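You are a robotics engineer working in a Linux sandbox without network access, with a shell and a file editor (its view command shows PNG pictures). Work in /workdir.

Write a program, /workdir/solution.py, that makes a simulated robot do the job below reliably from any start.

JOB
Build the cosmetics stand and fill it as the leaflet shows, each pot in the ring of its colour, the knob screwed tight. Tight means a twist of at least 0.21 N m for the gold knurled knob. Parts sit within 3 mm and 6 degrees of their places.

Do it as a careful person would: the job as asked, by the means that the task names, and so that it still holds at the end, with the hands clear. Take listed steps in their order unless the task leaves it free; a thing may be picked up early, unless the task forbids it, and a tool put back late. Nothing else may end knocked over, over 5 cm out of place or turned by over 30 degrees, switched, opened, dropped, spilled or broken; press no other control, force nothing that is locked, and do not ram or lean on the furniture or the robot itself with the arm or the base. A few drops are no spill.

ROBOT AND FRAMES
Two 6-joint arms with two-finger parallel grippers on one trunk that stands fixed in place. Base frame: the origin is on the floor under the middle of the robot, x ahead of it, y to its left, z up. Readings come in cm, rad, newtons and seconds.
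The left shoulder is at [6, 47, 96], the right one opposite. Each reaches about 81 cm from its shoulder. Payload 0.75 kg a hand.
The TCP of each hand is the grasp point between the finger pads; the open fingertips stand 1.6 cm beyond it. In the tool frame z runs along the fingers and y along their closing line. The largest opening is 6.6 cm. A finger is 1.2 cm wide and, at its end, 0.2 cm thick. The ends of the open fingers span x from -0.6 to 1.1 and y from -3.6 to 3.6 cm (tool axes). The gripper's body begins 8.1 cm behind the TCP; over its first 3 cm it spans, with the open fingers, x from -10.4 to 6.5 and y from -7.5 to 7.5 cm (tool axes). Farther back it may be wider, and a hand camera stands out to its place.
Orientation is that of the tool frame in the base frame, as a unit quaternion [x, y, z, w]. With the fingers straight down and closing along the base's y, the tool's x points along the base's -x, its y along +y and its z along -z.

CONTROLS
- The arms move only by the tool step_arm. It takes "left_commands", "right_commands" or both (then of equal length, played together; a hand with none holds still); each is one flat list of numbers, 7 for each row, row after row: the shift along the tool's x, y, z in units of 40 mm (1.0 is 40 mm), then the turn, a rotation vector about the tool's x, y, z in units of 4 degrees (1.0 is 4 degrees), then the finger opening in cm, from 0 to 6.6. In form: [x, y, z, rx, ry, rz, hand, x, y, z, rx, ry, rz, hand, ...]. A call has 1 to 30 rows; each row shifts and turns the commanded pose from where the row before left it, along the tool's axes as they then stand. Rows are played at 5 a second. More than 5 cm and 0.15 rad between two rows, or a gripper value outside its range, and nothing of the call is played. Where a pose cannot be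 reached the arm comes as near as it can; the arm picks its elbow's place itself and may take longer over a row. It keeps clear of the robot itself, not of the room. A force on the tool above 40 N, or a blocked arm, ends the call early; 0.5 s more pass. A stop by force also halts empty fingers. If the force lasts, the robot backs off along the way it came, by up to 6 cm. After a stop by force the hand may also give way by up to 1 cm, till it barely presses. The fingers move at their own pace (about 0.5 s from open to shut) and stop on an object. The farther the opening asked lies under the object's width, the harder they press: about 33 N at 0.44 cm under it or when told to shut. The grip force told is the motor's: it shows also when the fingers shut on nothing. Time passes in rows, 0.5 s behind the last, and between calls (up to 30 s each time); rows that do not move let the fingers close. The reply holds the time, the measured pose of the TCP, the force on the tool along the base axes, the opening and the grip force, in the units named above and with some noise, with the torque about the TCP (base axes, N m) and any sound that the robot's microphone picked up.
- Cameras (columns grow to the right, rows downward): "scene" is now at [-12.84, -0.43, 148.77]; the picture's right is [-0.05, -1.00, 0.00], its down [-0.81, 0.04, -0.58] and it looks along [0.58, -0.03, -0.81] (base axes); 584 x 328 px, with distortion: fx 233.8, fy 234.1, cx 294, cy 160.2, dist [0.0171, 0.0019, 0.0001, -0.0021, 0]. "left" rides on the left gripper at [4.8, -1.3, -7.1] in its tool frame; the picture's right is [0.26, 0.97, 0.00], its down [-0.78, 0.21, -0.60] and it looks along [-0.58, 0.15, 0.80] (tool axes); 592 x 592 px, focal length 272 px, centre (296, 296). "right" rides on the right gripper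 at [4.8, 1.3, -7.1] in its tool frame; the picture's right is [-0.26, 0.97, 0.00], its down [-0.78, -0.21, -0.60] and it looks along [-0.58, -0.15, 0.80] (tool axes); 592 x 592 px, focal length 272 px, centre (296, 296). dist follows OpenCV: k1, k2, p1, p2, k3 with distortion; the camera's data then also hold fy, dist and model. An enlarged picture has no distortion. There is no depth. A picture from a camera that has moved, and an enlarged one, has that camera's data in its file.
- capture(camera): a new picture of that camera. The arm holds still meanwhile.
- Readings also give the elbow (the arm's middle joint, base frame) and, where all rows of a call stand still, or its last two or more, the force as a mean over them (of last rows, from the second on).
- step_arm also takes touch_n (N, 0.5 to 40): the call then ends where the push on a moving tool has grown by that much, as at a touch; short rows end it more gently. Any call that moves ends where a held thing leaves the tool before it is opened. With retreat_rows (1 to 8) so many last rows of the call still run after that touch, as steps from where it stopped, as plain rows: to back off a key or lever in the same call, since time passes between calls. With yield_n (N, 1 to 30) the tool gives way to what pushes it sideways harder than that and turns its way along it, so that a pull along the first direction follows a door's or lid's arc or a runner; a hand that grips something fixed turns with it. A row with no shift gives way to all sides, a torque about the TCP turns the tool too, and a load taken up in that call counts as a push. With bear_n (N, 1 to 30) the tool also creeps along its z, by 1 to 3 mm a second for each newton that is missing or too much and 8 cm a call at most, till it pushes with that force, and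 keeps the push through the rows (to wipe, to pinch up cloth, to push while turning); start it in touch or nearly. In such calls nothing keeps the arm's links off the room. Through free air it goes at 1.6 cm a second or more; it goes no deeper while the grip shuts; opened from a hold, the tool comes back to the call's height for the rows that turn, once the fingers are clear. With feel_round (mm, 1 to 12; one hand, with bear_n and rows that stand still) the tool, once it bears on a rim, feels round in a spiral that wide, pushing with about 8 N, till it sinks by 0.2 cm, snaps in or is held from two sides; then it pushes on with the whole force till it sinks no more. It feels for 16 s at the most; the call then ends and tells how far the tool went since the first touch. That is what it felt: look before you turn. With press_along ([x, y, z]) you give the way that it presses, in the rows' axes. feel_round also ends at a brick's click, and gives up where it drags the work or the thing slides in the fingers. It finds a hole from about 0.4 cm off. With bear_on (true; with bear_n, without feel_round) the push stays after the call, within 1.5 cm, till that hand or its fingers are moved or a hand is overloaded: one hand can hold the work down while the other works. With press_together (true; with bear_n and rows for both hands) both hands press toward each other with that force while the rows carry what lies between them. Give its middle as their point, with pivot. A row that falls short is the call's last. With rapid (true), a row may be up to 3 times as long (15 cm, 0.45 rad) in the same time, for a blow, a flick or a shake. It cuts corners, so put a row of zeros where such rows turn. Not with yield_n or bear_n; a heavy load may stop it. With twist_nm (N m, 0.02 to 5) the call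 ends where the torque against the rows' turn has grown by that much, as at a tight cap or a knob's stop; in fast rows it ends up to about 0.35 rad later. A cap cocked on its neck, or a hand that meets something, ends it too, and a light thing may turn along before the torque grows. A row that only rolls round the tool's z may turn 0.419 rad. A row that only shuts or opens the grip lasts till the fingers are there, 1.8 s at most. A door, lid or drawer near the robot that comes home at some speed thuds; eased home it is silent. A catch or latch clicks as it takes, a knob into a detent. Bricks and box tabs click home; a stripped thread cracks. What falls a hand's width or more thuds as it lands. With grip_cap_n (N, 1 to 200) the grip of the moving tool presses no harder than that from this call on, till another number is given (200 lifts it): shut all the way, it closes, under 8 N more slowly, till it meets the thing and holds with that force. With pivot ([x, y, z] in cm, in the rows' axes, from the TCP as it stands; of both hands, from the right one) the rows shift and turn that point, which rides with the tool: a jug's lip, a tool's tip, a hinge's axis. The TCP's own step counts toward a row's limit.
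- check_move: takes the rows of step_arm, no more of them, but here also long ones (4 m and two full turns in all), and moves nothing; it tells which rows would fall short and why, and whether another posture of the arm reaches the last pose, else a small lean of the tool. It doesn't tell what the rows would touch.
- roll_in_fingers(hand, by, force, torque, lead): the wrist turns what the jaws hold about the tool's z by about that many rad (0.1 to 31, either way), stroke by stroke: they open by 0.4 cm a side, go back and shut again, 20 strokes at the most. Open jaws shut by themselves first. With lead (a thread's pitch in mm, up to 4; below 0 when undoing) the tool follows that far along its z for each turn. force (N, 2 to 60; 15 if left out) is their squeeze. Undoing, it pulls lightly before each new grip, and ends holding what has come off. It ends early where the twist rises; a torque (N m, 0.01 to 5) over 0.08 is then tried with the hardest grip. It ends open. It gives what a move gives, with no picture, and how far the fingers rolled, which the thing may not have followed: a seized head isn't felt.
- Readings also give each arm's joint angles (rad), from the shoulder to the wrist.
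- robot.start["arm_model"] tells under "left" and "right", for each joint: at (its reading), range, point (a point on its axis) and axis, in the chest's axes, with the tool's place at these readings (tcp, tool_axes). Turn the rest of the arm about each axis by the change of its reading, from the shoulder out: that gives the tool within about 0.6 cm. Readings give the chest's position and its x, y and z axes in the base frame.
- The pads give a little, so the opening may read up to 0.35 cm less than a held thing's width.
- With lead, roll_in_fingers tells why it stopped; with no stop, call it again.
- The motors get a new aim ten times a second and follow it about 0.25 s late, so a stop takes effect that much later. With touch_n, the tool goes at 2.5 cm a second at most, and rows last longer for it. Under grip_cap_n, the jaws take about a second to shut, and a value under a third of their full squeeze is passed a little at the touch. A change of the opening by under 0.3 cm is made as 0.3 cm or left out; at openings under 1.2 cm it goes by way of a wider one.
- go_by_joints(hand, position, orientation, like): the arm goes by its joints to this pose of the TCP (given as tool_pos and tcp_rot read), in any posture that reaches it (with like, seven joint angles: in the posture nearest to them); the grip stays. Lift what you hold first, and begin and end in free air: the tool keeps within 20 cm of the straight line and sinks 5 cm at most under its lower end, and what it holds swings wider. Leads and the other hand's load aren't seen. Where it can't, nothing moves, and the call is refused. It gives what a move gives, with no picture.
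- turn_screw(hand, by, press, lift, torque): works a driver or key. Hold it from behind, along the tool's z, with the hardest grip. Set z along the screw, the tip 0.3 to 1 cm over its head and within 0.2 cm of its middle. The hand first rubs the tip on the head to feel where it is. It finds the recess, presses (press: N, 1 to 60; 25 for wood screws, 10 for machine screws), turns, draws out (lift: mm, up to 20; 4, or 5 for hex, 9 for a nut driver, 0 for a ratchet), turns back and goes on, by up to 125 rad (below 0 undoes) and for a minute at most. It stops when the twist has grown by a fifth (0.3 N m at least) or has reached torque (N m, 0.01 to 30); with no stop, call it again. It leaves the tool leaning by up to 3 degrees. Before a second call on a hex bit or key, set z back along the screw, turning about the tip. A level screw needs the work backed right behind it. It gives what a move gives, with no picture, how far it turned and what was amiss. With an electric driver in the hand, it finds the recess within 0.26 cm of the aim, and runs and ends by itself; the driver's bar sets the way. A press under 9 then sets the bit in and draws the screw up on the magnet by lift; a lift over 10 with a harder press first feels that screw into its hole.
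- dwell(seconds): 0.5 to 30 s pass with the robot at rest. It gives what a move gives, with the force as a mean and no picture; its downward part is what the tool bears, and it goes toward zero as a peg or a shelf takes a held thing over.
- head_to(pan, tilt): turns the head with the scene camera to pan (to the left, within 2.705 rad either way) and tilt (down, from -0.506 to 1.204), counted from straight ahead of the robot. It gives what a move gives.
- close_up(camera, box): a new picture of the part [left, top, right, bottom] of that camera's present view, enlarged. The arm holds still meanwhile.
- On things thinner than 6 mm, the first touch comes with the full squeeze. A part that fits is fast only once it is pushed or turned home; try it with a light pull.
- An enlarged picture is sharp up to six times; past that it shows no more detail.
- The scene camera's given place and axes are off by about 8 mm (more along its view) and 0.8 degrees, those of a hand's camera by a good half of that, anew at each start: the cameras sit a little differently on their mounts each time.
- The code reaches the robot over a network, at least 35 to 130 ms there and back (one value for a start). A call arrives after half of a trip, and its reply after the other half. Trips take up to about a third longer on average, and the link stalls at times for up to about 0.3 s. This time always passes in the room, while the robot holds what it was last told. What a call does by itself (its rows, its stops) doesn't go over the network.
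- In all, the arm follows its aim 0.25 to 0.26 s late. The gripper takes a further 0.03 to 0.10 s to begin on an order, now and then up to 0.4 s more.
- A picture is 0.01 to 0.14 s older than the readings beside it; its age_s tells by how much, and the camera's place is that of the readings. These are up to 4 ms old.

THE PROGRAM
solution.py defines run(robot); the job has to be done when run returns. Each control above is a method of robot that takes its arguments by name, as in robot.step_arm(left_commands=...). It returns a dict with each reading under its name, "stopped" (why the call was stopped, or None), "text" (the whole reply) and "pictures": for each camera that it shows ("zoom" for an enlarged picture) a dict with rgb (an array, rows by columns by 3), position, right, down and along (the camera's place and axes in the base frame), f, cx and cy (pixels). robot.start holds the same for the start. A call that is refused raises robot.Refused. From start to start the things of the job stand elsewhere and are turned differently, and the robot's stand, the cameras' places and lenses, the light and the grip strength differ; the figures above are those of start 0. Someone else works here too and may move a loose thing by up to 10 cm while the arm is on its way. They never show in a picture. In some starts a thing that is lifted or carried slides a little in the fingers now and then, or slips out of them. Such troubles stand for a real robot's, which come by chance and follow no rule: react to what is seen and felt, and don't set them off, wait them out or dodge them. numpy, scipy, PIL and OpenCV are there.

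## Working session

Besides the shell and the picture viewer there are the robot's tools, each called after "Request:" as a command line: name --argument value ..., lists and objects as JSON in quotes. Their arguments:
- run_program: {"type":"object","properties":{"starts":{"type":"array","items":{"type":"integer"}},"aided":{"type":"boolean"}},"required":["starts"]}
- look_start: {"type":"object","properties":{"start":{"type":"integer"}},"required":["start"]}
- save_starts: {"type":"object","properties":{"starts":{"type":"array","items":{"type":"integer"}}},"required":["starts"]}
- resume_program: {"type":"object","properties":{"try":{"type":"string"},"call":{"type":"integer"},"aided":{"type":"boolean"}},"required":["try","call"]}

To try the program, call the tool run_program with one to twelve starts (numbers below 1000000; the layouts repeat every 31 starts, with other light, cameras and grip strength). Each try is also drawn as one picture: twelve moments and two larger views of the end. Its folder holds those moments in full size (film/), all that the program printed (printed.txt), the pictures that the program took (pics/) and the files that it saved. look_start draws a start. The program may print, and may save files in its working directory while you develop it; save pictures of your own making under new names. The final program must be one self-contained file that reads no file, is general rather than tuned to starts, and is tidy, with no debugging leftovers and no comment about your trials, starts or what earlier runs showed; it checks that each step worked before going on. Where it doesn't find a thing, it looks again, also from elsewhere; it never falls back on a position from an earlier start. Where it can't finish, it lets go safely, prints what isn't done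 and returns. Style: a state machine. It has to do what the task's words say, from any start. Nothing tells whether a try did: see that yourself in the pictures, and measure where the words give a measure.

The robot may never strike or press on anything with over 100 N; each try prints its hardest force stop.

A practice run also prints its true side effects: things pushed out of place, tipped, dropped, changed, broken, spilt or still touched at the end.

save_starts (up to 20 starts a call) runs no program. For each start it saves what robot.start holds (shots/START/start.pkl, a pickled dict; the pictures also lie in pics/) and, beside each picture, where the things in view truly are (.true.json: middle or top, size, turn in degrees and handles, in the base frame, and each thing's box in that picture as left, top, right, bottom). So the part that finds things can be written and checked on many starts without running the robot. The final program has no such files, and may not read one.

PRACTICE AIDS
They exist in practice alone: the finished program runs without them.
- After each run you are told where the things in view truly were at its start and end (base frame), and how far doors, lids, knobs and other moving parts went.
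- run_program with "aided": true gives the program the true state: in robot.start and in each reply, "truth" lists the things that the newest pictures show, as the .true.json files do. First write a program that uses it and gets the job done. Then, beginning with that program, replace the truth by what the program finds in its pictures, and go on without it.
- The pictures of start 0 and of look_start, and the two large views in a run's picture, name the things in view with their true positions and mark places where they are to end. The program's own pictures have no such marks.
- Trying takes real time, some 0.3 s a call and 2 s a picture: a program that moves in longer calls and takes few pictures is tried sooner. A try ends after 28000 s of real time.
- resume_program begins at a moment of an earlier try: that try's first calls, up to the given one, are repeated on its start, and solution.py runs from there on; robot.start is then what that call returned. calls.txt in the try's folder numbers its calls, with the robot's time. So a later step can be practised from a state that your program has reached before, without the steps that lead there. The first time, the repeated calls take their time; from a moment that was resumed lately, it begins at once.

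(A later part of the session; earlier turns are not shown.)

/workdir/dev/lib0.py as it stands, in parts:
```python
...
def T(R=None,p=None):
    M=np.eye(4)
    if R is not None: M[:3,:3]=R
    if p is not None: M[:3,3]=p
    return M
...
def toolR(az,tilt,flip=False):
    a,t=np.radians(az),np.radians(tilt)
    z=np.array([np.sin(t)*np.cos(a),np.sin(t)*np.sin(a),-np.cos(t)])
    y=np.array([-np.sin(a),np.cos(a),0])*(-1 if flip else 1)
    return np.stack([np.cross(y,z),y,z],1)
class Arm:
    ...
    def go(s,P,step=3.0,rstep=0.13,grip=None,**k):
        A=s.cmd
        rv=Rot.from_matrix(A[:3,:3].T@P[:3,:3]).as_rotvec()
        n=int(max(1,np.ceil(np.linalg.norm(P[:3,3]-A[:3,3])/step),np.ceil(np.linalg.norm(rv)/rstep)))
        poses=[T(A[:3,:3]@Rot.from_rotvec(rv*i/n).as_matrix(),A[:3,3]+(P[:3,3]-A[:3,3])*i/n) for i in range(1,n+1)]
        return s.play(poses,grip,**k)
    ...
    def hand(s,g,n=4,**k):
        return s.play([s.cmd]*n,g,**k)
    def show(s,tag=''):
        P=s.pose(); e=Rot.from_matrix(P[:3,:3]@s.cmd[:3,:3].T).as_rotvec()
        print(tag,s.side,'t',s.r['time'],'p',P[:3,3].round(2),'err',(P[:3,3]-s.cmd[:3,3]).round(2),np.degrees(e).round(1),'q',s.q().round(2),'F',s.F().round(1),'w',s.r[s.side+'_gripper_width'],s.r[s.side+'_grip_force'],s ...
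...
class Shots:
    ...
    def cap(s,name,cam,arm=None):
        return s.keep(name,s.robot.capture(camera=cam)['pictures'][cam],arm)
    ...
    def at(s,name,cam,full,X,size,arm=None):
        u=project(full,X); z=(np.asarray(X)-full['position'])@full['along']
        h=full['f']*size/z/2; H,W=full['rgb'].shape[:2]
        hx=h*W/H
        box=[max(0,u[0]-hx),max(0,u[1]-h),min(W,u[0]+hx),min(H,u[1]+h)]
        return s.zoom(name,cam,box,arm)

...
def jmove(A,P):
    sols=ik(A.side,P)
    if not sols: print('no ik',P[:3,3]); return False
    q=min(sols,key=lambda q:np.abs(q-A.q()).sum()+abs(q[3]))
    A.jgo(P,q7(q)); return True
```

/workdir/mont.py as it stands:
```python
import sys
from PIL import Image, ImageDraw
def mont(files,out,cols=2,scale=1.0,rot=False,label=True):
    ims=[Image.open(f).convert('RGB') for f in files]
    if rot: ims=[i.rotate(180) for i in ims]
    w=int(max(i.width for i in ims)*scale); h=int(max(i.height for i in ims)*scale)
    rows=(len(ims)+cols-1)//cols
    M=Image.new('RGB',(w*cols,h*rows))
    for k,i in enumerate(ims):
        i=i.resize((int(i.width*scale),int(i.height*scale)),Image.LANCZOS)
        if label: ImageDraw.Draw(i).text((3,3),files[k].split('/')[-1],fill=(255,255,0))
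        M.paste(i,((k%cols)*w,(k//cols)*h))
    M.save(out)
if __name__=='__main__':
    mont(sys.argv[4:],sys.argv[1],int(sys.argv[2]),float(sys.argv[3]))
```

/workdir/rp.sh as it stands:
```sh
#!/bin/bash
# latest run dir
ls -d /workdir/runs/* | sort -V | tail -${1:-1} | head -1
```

View /workdir/v/a.png

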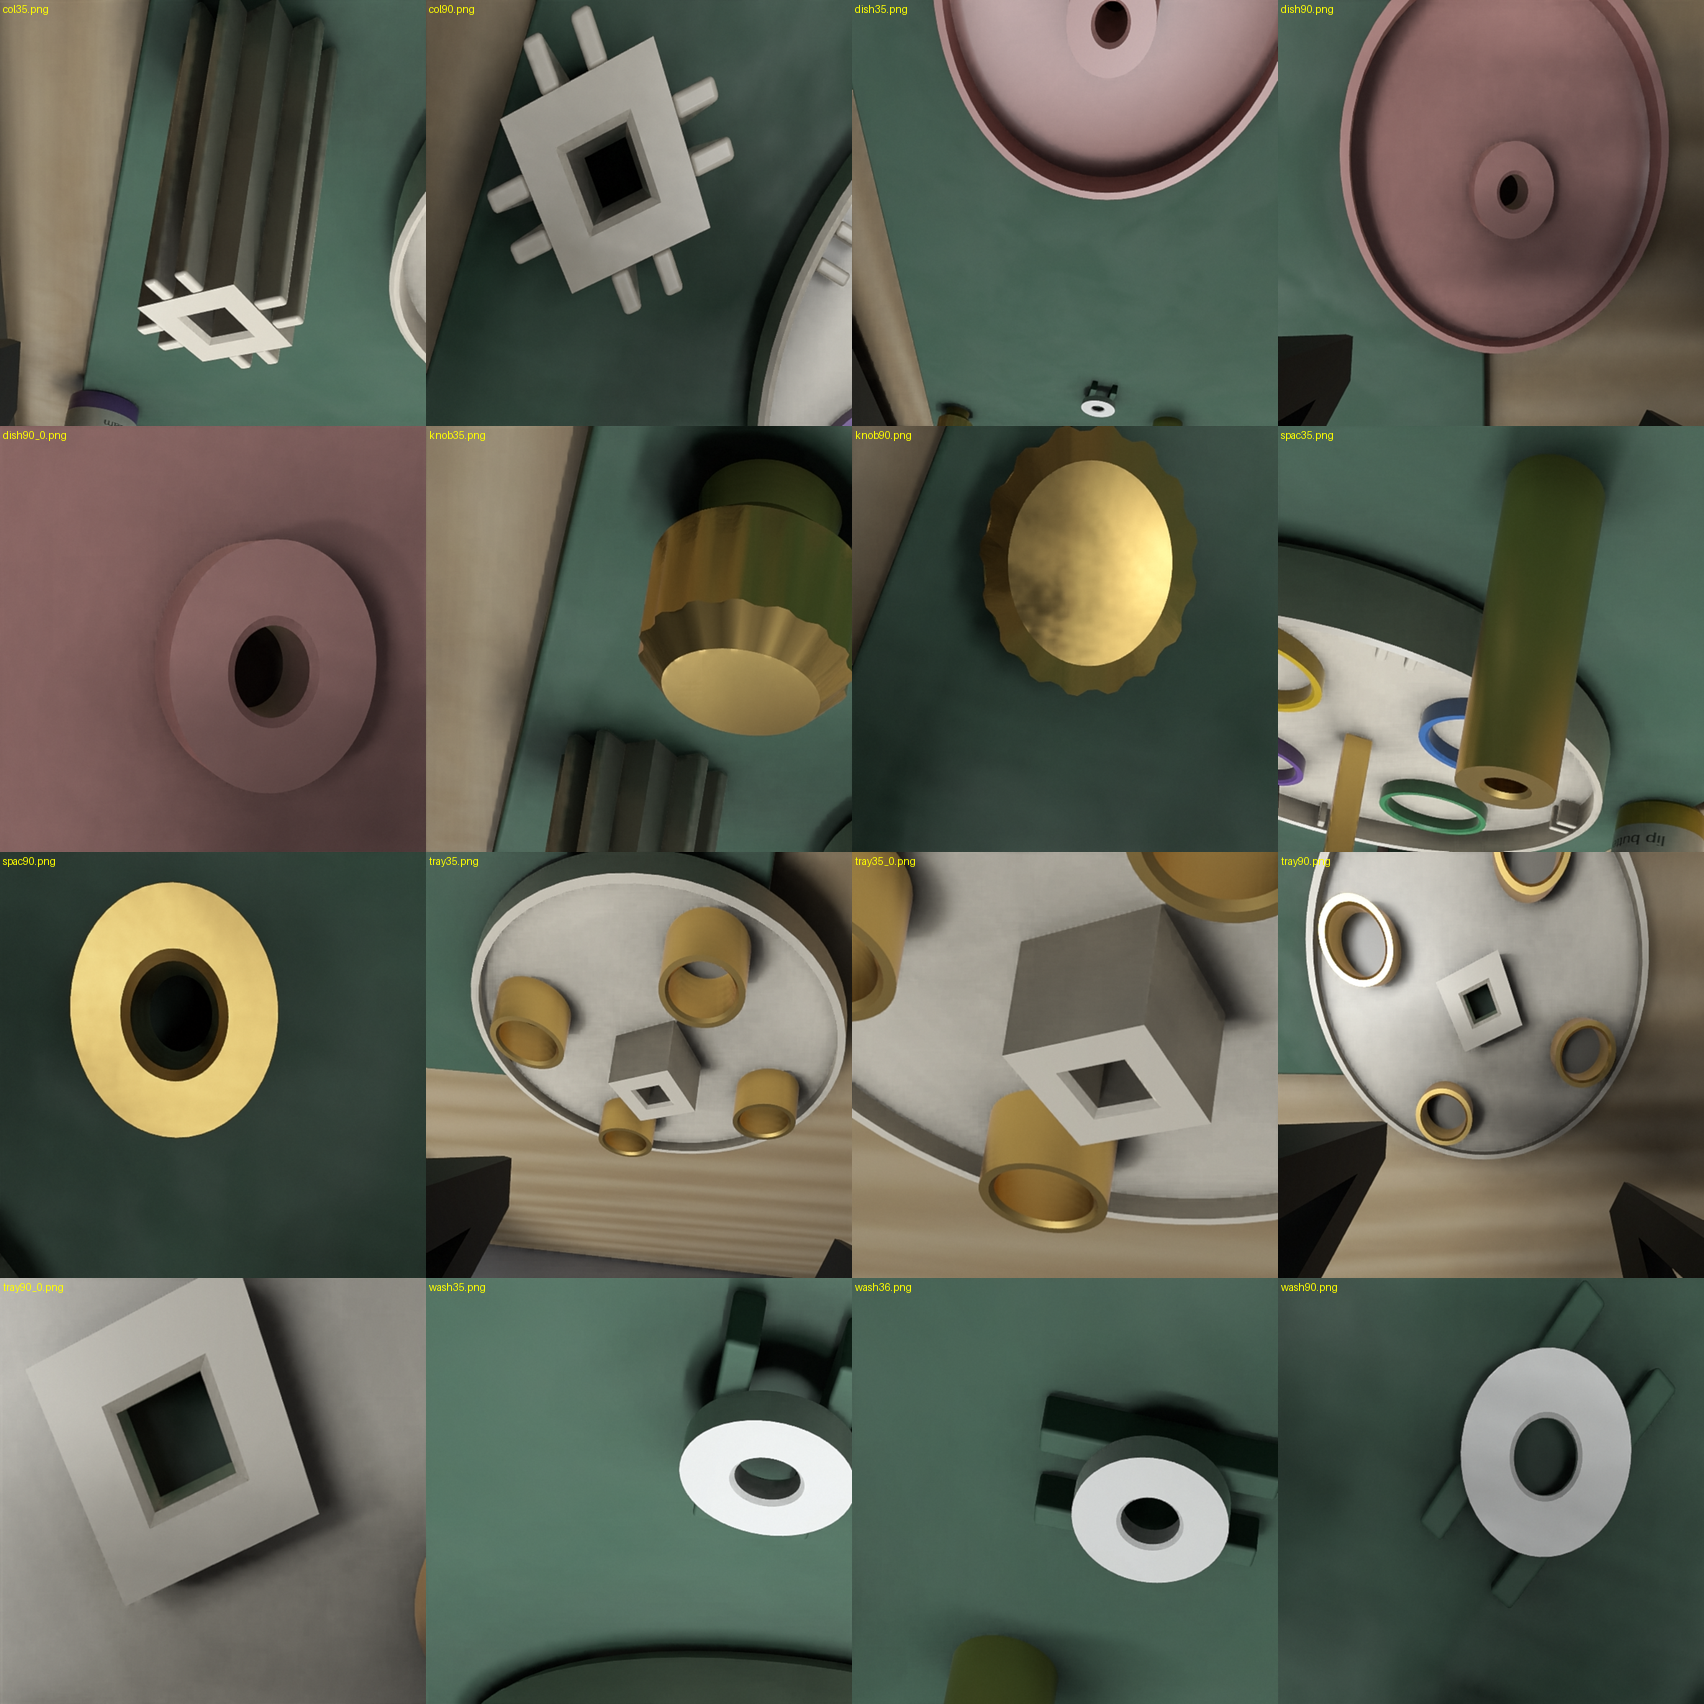

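View /workdir/v/b.png

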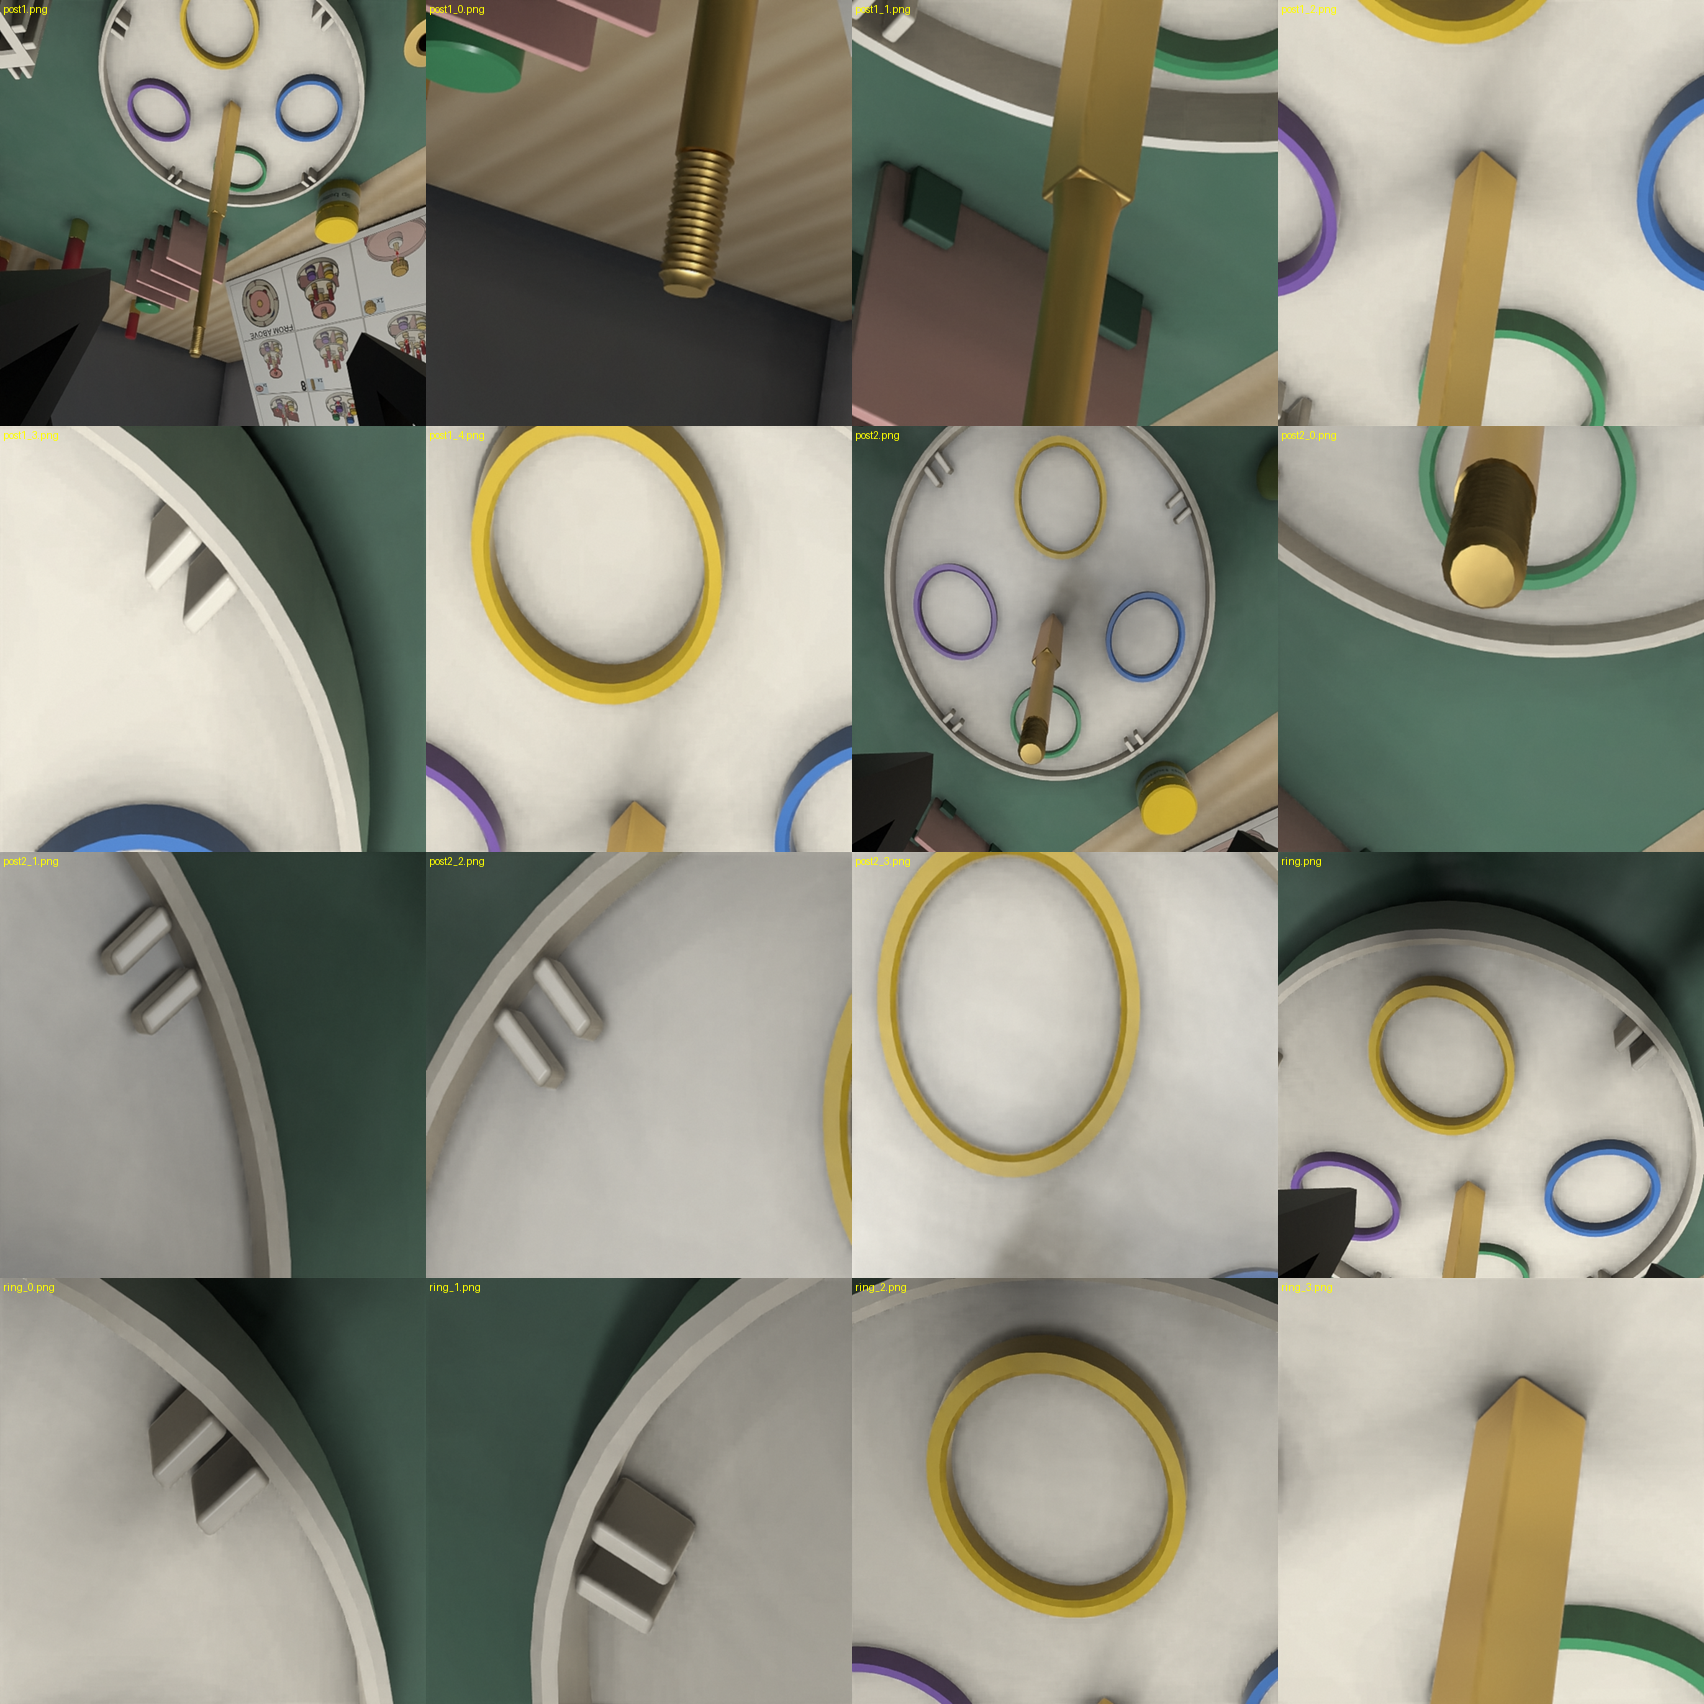

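View /workdir/v/c.png

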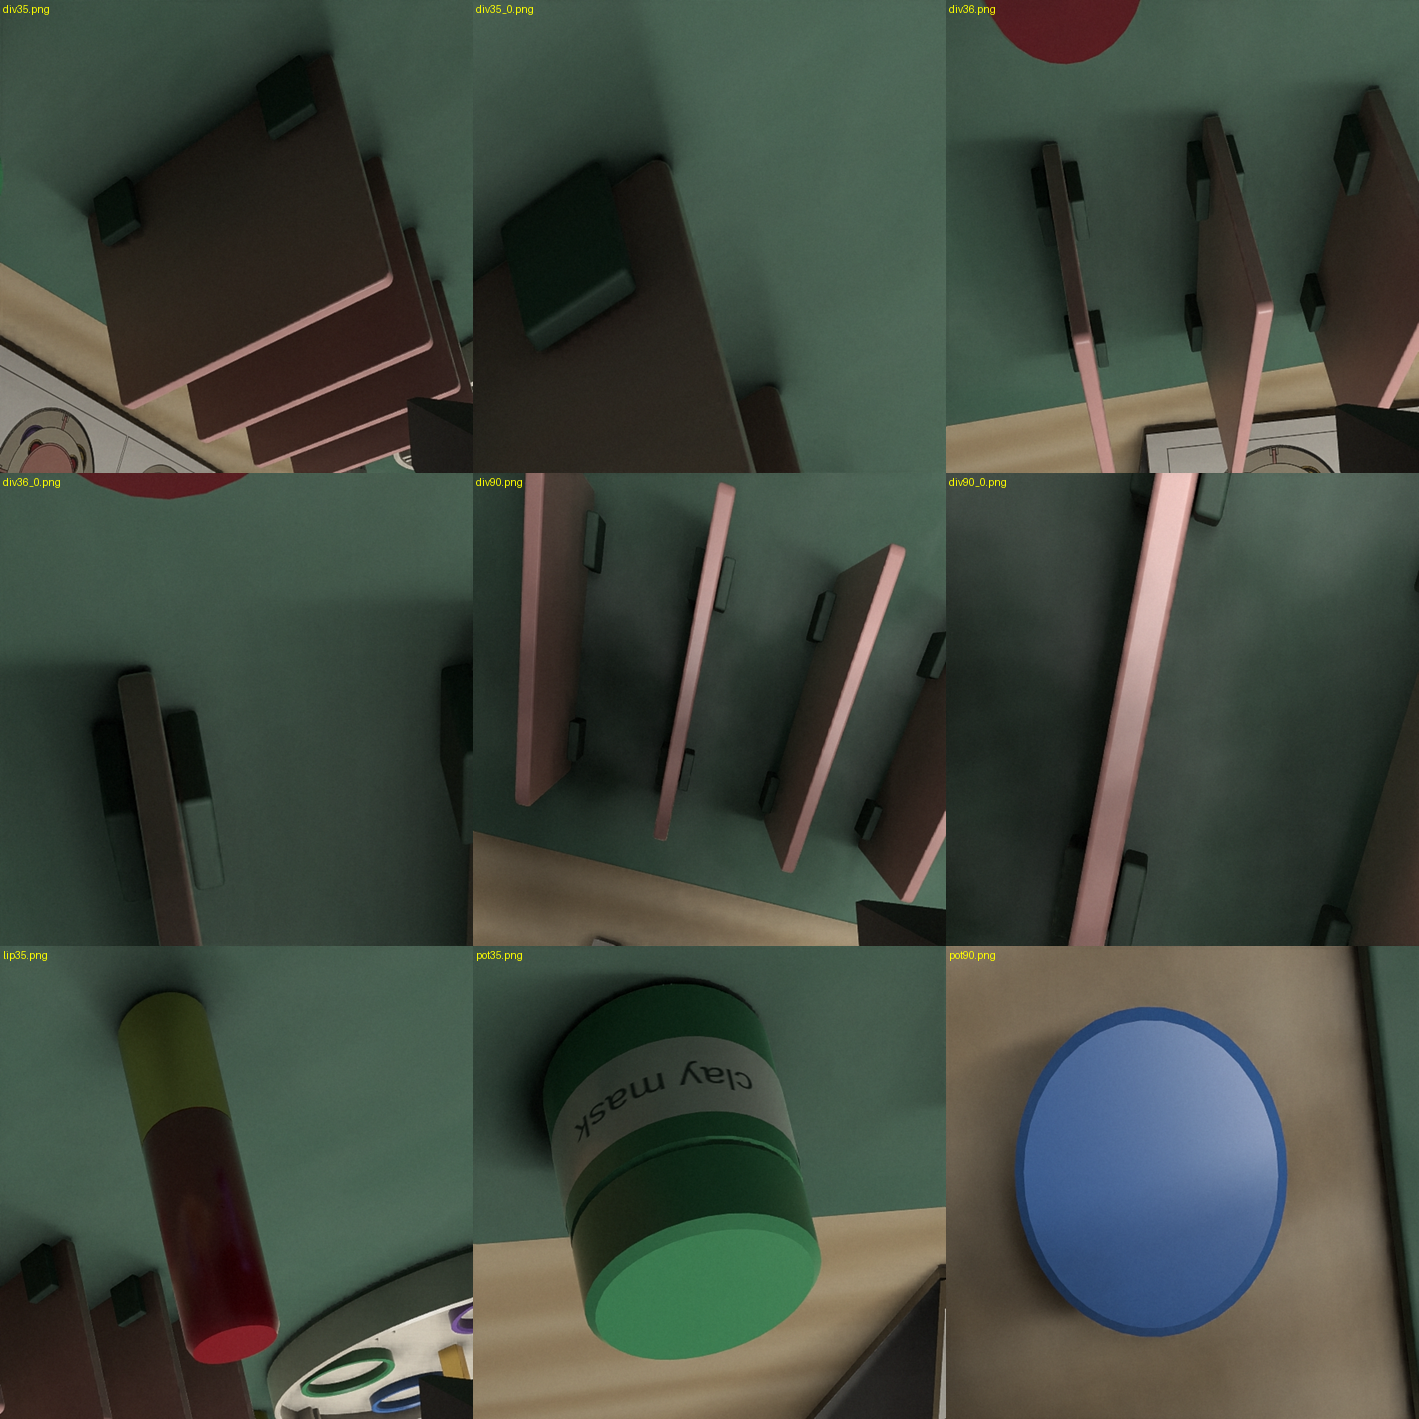

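```bash
cd /workdir; head -8 runs/006*/printed.txt; cat > solution.py <<'E'
import sys; sys.path.insert(0,'/workdir/dev')
from lib0 import *
def run(robot):
    L=Arm(robot,'left'); R=Arm(robot,'right'); S=Shots(robot)
    robot.head_to(pan=0,tilt=0.9)
    jmove(R,T(toolR(45,10),[35,-40,100]))
    F=np.array([48,5.8,90.])
    az=-44
    Rm=toolR(az,45)
    jmove(L,T(Rm,F-Rm[:,2]*10+[0,0,3])); L.show()
    L.go(T(Rm,F-Rm[:,2]*5)); L.show()
    L.go(T(Rm,F),step=1); L.show(); S.cap('a','left',L)
    f=S.cap('s0','scene'); S.at('s1','scene',f,F-[0,0,5],30)
    L.hand(0,6); L.show('shut'); S.cap('b','left',L)
    r=robot.dwell(seconds=1); print(r['text'])
    for i in range(4):
        L.go(T(Rm,F+[0,0,0.5*(i+1)]),step=0.5); L.hand(0,3); L.show('lift')
    S.at('s2','scene',f,F-[0,0,5],30); S.cap('c','left',L)
    L.go(T(toolR(az+45,45),F+[0,0,2]),rstep=0.06); L.show('turn'); S.at('s3','scene',f,F-[0,0,5],30);S.cap('d','left',L)
    F2=F+[-8,0,0]
    L.go(T(toolR(az+45,45),F2+[0,0,2]),step=1); L.show('move')
    L.go(T(toolR(az+45,45),F2),step=0.5); L.show('down');S.at('s4','scene',f,F-[0,0,5],30)
    L.hand(6.6); Rm=toolR(az+45,45); L.go(T(Rm,F2-Rm[:,2]*10)); S.at('s5','scene',f,F-[0,0,5],30)
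E
```

```text
wash90 left t 5.6 p [36.65 17.92 85.24] err [-0.1  -0.06 -0.15] [ 0.4  0.4 -0.3] q [ 0.76  0.4   1.74  0.    1.02 -0.29] F [ 1.3 -2.4  4.6] w 6.59 0.1 
wash35 left t 10.3 p [34.71 26.27 83.57] err [-0.09 -0.06 -0.04] [ 0.2  0.  -0.5] q [ 0.19  0.31  2.33  1.32  0.89 -2.48] F [ 3.5 -0.8  4.7] w 6.59 0.0 
wash36 left t 15.9 p [30.19 22.36 84.74] err [-0.    0.06 -0.01] [-0.1  0.1  0.3] q [ 1.09  0.13  2.37  2.09 -0.62 -1.17] F [ 0.3 -1.7  3.5] w 6.59 0.0 
knob90 left t 22.0 p [25.55  9.77 86.24] err [-0.12  0.01 -0.15] [ 0.2  0.3 -0. ] q [ 1.09  0.37  1.74  0.    1.03 -0.14] F [ 0.3 -1.2  3.6] w 6.59 0.1 
knob35 left t 27.5 p [23.28 18.98 83.86] err [-0.03 -0.04 -0.06] [ 0.4 -0.1 -0.6] q [ 0.71  0.14  2.69  2.22  0.69 -2.83] F [ 2.1 -2.1  3.4] w 6.59 0.0 
dish90 left t 33.1 p [33.87 44.96 85.93] err [-0.03 -0.08  0.04] [-0.2  0.4  0. ] q [ 0.07 -0.    2.31  0.    0.84 -0.11] F [ 2.  -0.4  4.1] w 6.59 0.1 
dish35 left t 38.4 p [30.82 51.57 93.6 ] err [ 0.02 -1.73  7.99] [ 0.6  0.4 -3.9] q [-0.65  0.11  2.13  0.61  1.56 -2.51] F [ 0.4 -0.5 -3.8] w 6.59 0.1 stopped (left hand): the arm was blocked; the commanded pose is now the measured one
tray90 left t 43.6 p [52.58 41.97 87.24] err [-0.59  0.12 -0.65] [-0.   1.3 -0.1] q [ 0.11  0.51  1.47  0.    1.18 -0.07] F [-12.5   1.7   0.6] w 6.59 0.0 
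```

Request:
run_program --starts '[4]'

```text
start 4: the program ran to its end; ended at 34 s after 30 calls; force stops 0; side effects: none; picture: runs/007_start4/film.png
truly, at the start (base frame, cm): cream stand foot middle [48.0, 5.8, 85.3], turned -90.0 degrees; grooved cream column middle [56.9, 25.5, 78.5], turned 42.0 degrees; small green pot middle [42.2, -38.3, 76.1], turned -105.0 degrees; pink divider middle [55.0, -9.2, 78.0], turned 0.0 degrees; red lipstick middle [58.8, -30.1, 78.6], turned -18.0 degrees; small blue pot middle [32.1, -34.9, 76.6], turned -149.0 degrees; pink divider middle [55.0, -13.2, 78.0], turned 0.0 degrees; red lipstick middle [51.8, -31.7, 78.6], turned 171.0 degrees; small yellow pot middle [45.9, -9.3, 77.1], turned 84.0 degrees; pink divider middle [55.0, -17.2, 78.0], turned 0.0 degrees; red lipstick middle [49.1, -36.4, 77.6], turned -16.0 degrees; small purple pot middle [57.4, -37.3, 76.1], turned -94.0 degrees; pink divider middle [55.0, -21.2, 78.0], turned 0.0 degrees; red lipstick middle [27.4, -27.9, 75.0], turned -90.0 degrees; cream lipstick tray middle [54.7, 39.9, 76.3], turned 115.0 degrees; gold spacer middle [29.7, 10.5, 77.3], turned 167.0 degrees
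truly, at the end (base frame, cm): cream stand foot middle [40.6, 6.3, 85.3], turned -45.0 degrees; grooved cream column middle [56.9, 25.5, 78.5], turned 42.0 degrees; small green pot middle [42.2, -38.3, 76.1], turned -105.0 degrees; pink divider middle [55.0, -9.2, 78.0], turned 0.0 degrees; red lipstick middle [58.8, -30.1, 78.6], turned -18.0 degrees; small blue pot middle [32.1, -34.9, 76.6], turned -149.0 degrees; pink divider middle [55.0, -13.2, 78.0], turned 0.0 degrees; red lipstick middle [51.8, -31.7, 78.6], turned 171.0 degrees; small yellow pot middle [45.9, -9.3, 77.1], turned 84.0 degrees; pink divider middle [55.0, -17.2, 78.0], turned 0.0 degrees; red lipstick middle [49.1, -36.4, 77.6], turned -16.0 degrees; small purple pot middle [57.4, -37.3, 76.1], turned -94.0 degrees; pink divider middle [55.0, -21.2, 78.0], turned 0.0 degrees; red lipstick middle [27.4, -27.9, 75.0], turned -90.0 degrees; cream lipstick tray middle [54.7, 39.9, 76.3], turned 116.0 degrees; gold spacer middle [29.7, 10.5, 77.3], turned 167.0 degrees
 left t 5.3 p [42.83 10.62 98.48] err [-0.08 -0.09 -1.59] [ 1.6  1.6 -0. ] q [ 0.78  0.16  1.81 -0.02  0.43  0.03] F [ 9.  -9.9 -0.6] w 6.6 0.2 
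 left t 6.5 p [44.88  8.58 92.57] err [-0.58  0.32 -0.97] [ 1.3  1.3 -0.1] q [ 0.78  0.32  1.78 -0.03  0.28  0.04] F [-7.7  8.   1.1] w 6.6 0.0 
 left t 8.1 p [47.43  6.16 88.96] err [-0.57  0.36 -1.04] [ 1.3  1.3 -0.1] q [ 0.78  0.48  1.66 -0.04  0.25  0.04] F [-7.3  8.6  2.7] w 6.6 0.1 
shut left t 11.3 p [47.62  6.13 89.05] err [-0.38  0.33 -0.95] [ 1.2  0.6 -0.5] q [ 0.78  0.49  1.66 -0.03  0.24  0.02] F [-4.3  4.   2.8] w 0.81 32.9 
time: 13.3
left_tool_pos: [47.62, 6.11, 89.04]
left_tcp_rot: [0.353, 0.858, -0.137, 0.346]
left_wrist_force: [-3.2, 4.0, 1.8]
left_mean force: [-3.77, 3.26, 2.69]
left_wrist_torque: [0.4, 0.06, 0.15]
left_gripper_width: 0.81
left_grip_force: 33.1
left_joint angles: [0.778, 0.489, 0.0, 1.655, -0.03, 0.237, 0.024]
left_elbow: [19.81, 33.4, 119.69]
right_tool_pos: [34.86, -40.01, 99.39]
right_tcp_rot: [-0.379, 0.922, 0.033, 0.07]
right_wrist_force: [5.7, 1.6, -0.3]
right_mean force: [6.26, 1.52, 0.6]
right_wrist_torque: [-0.12, 0.11, 0.01]
right_gripper_width: 6.6
right_grip_force: 0.0
right_joint angles: [0.175, -0.257, 0.0, 2.077, 0.101, 1.201, -0.639]
right_elbow: [4.2, -47.29, 126.49]
chest position: [0.01, -0.0, 96.0]
chest axes: [[1.0, 0.0, 0.0], [0.0, 1.0, 0.0], [0.0, 0.0, 1.0]]
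head pan, tilt: [-0.002, 0.899]
lift left t 15.3 p [47.55  6.1  88.99] err [-0.45  0.3  -1.51] [ 1.7  0.6 -0.9] q [ 0.78  0.49  1.65 -0.03  0.24  0.02] F [-4.3  4.1 -2.8] w 0.81 33.0 
lift left t 17.3 p [47.51  6.14 89.  ] err [-0.49  0.34 -2.  ] [ 2.1  0.8 -1. ] q [ 0.78  0.49  1.65 -0.03  0.26  0.02] F [-2.6  1.9 -5.3] w 0.81 32.9 
lift left t 19.4 p [47.47  6.18 89.03] err [-0.53  0.38 -2.47] [ 2.4  1.3 -0.8] q [ 0.78  0.49  1.64 -0.03  0.27  0.02] F [-0.2  0.5 -7.1] w 0.81 33.3 
lift left t 21.5 p [47.4   6.3  89.08] err [-0.6   0.5  -2.92] [ 2.6  1.7 -0.6] q [ 0.78  0.48  1.64 -0.03  0.29  0.02] F [ 0.2 -0.3 -9.6] w 0.81 32.7 
turn left t 25.5 p [47.65  6.42 90.38] err [-0.35  0.62 -1.62] [ 1.1  1.5 -0.1] q [ 0.97  0.62  1.37 -0.85  0.89  1.44] F [-8.8 13.5 -2.5] w 0.81 32.9 
move left t 28.2 p [39.71  6.08 89.3 ] err [-0.29  0.28 -2.7 ] [2.  1.9 0.2] q [ 1.12  0.53  1.56 -0.9   0.94  1.64] F [  8.1 -15.8 -10.5] w 0.81 33.1 
down left t 29.7 p [39.92  6.16 89.14] err [-0.08  0.36 -0.86] [1.2 0.8 0.1] q [ 1.12  0.53  1.58 -0.94  0.92  1.68] F [ 2.9 -4.6  1.1] w 0.81 33.1
```

```bash
cd /workdir; rm v/*; D=$(./rp.sh); cd $D; python3 /workdir/mont.py /workdir/v/a.png 3 0.9 s1.png s2.png s3.png s4.png s5.png;  python3 /workdir/mont.py /workdir/v/b.png 4 0.6 a.png b.png c.png d.png
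```

```text
(no output)
```

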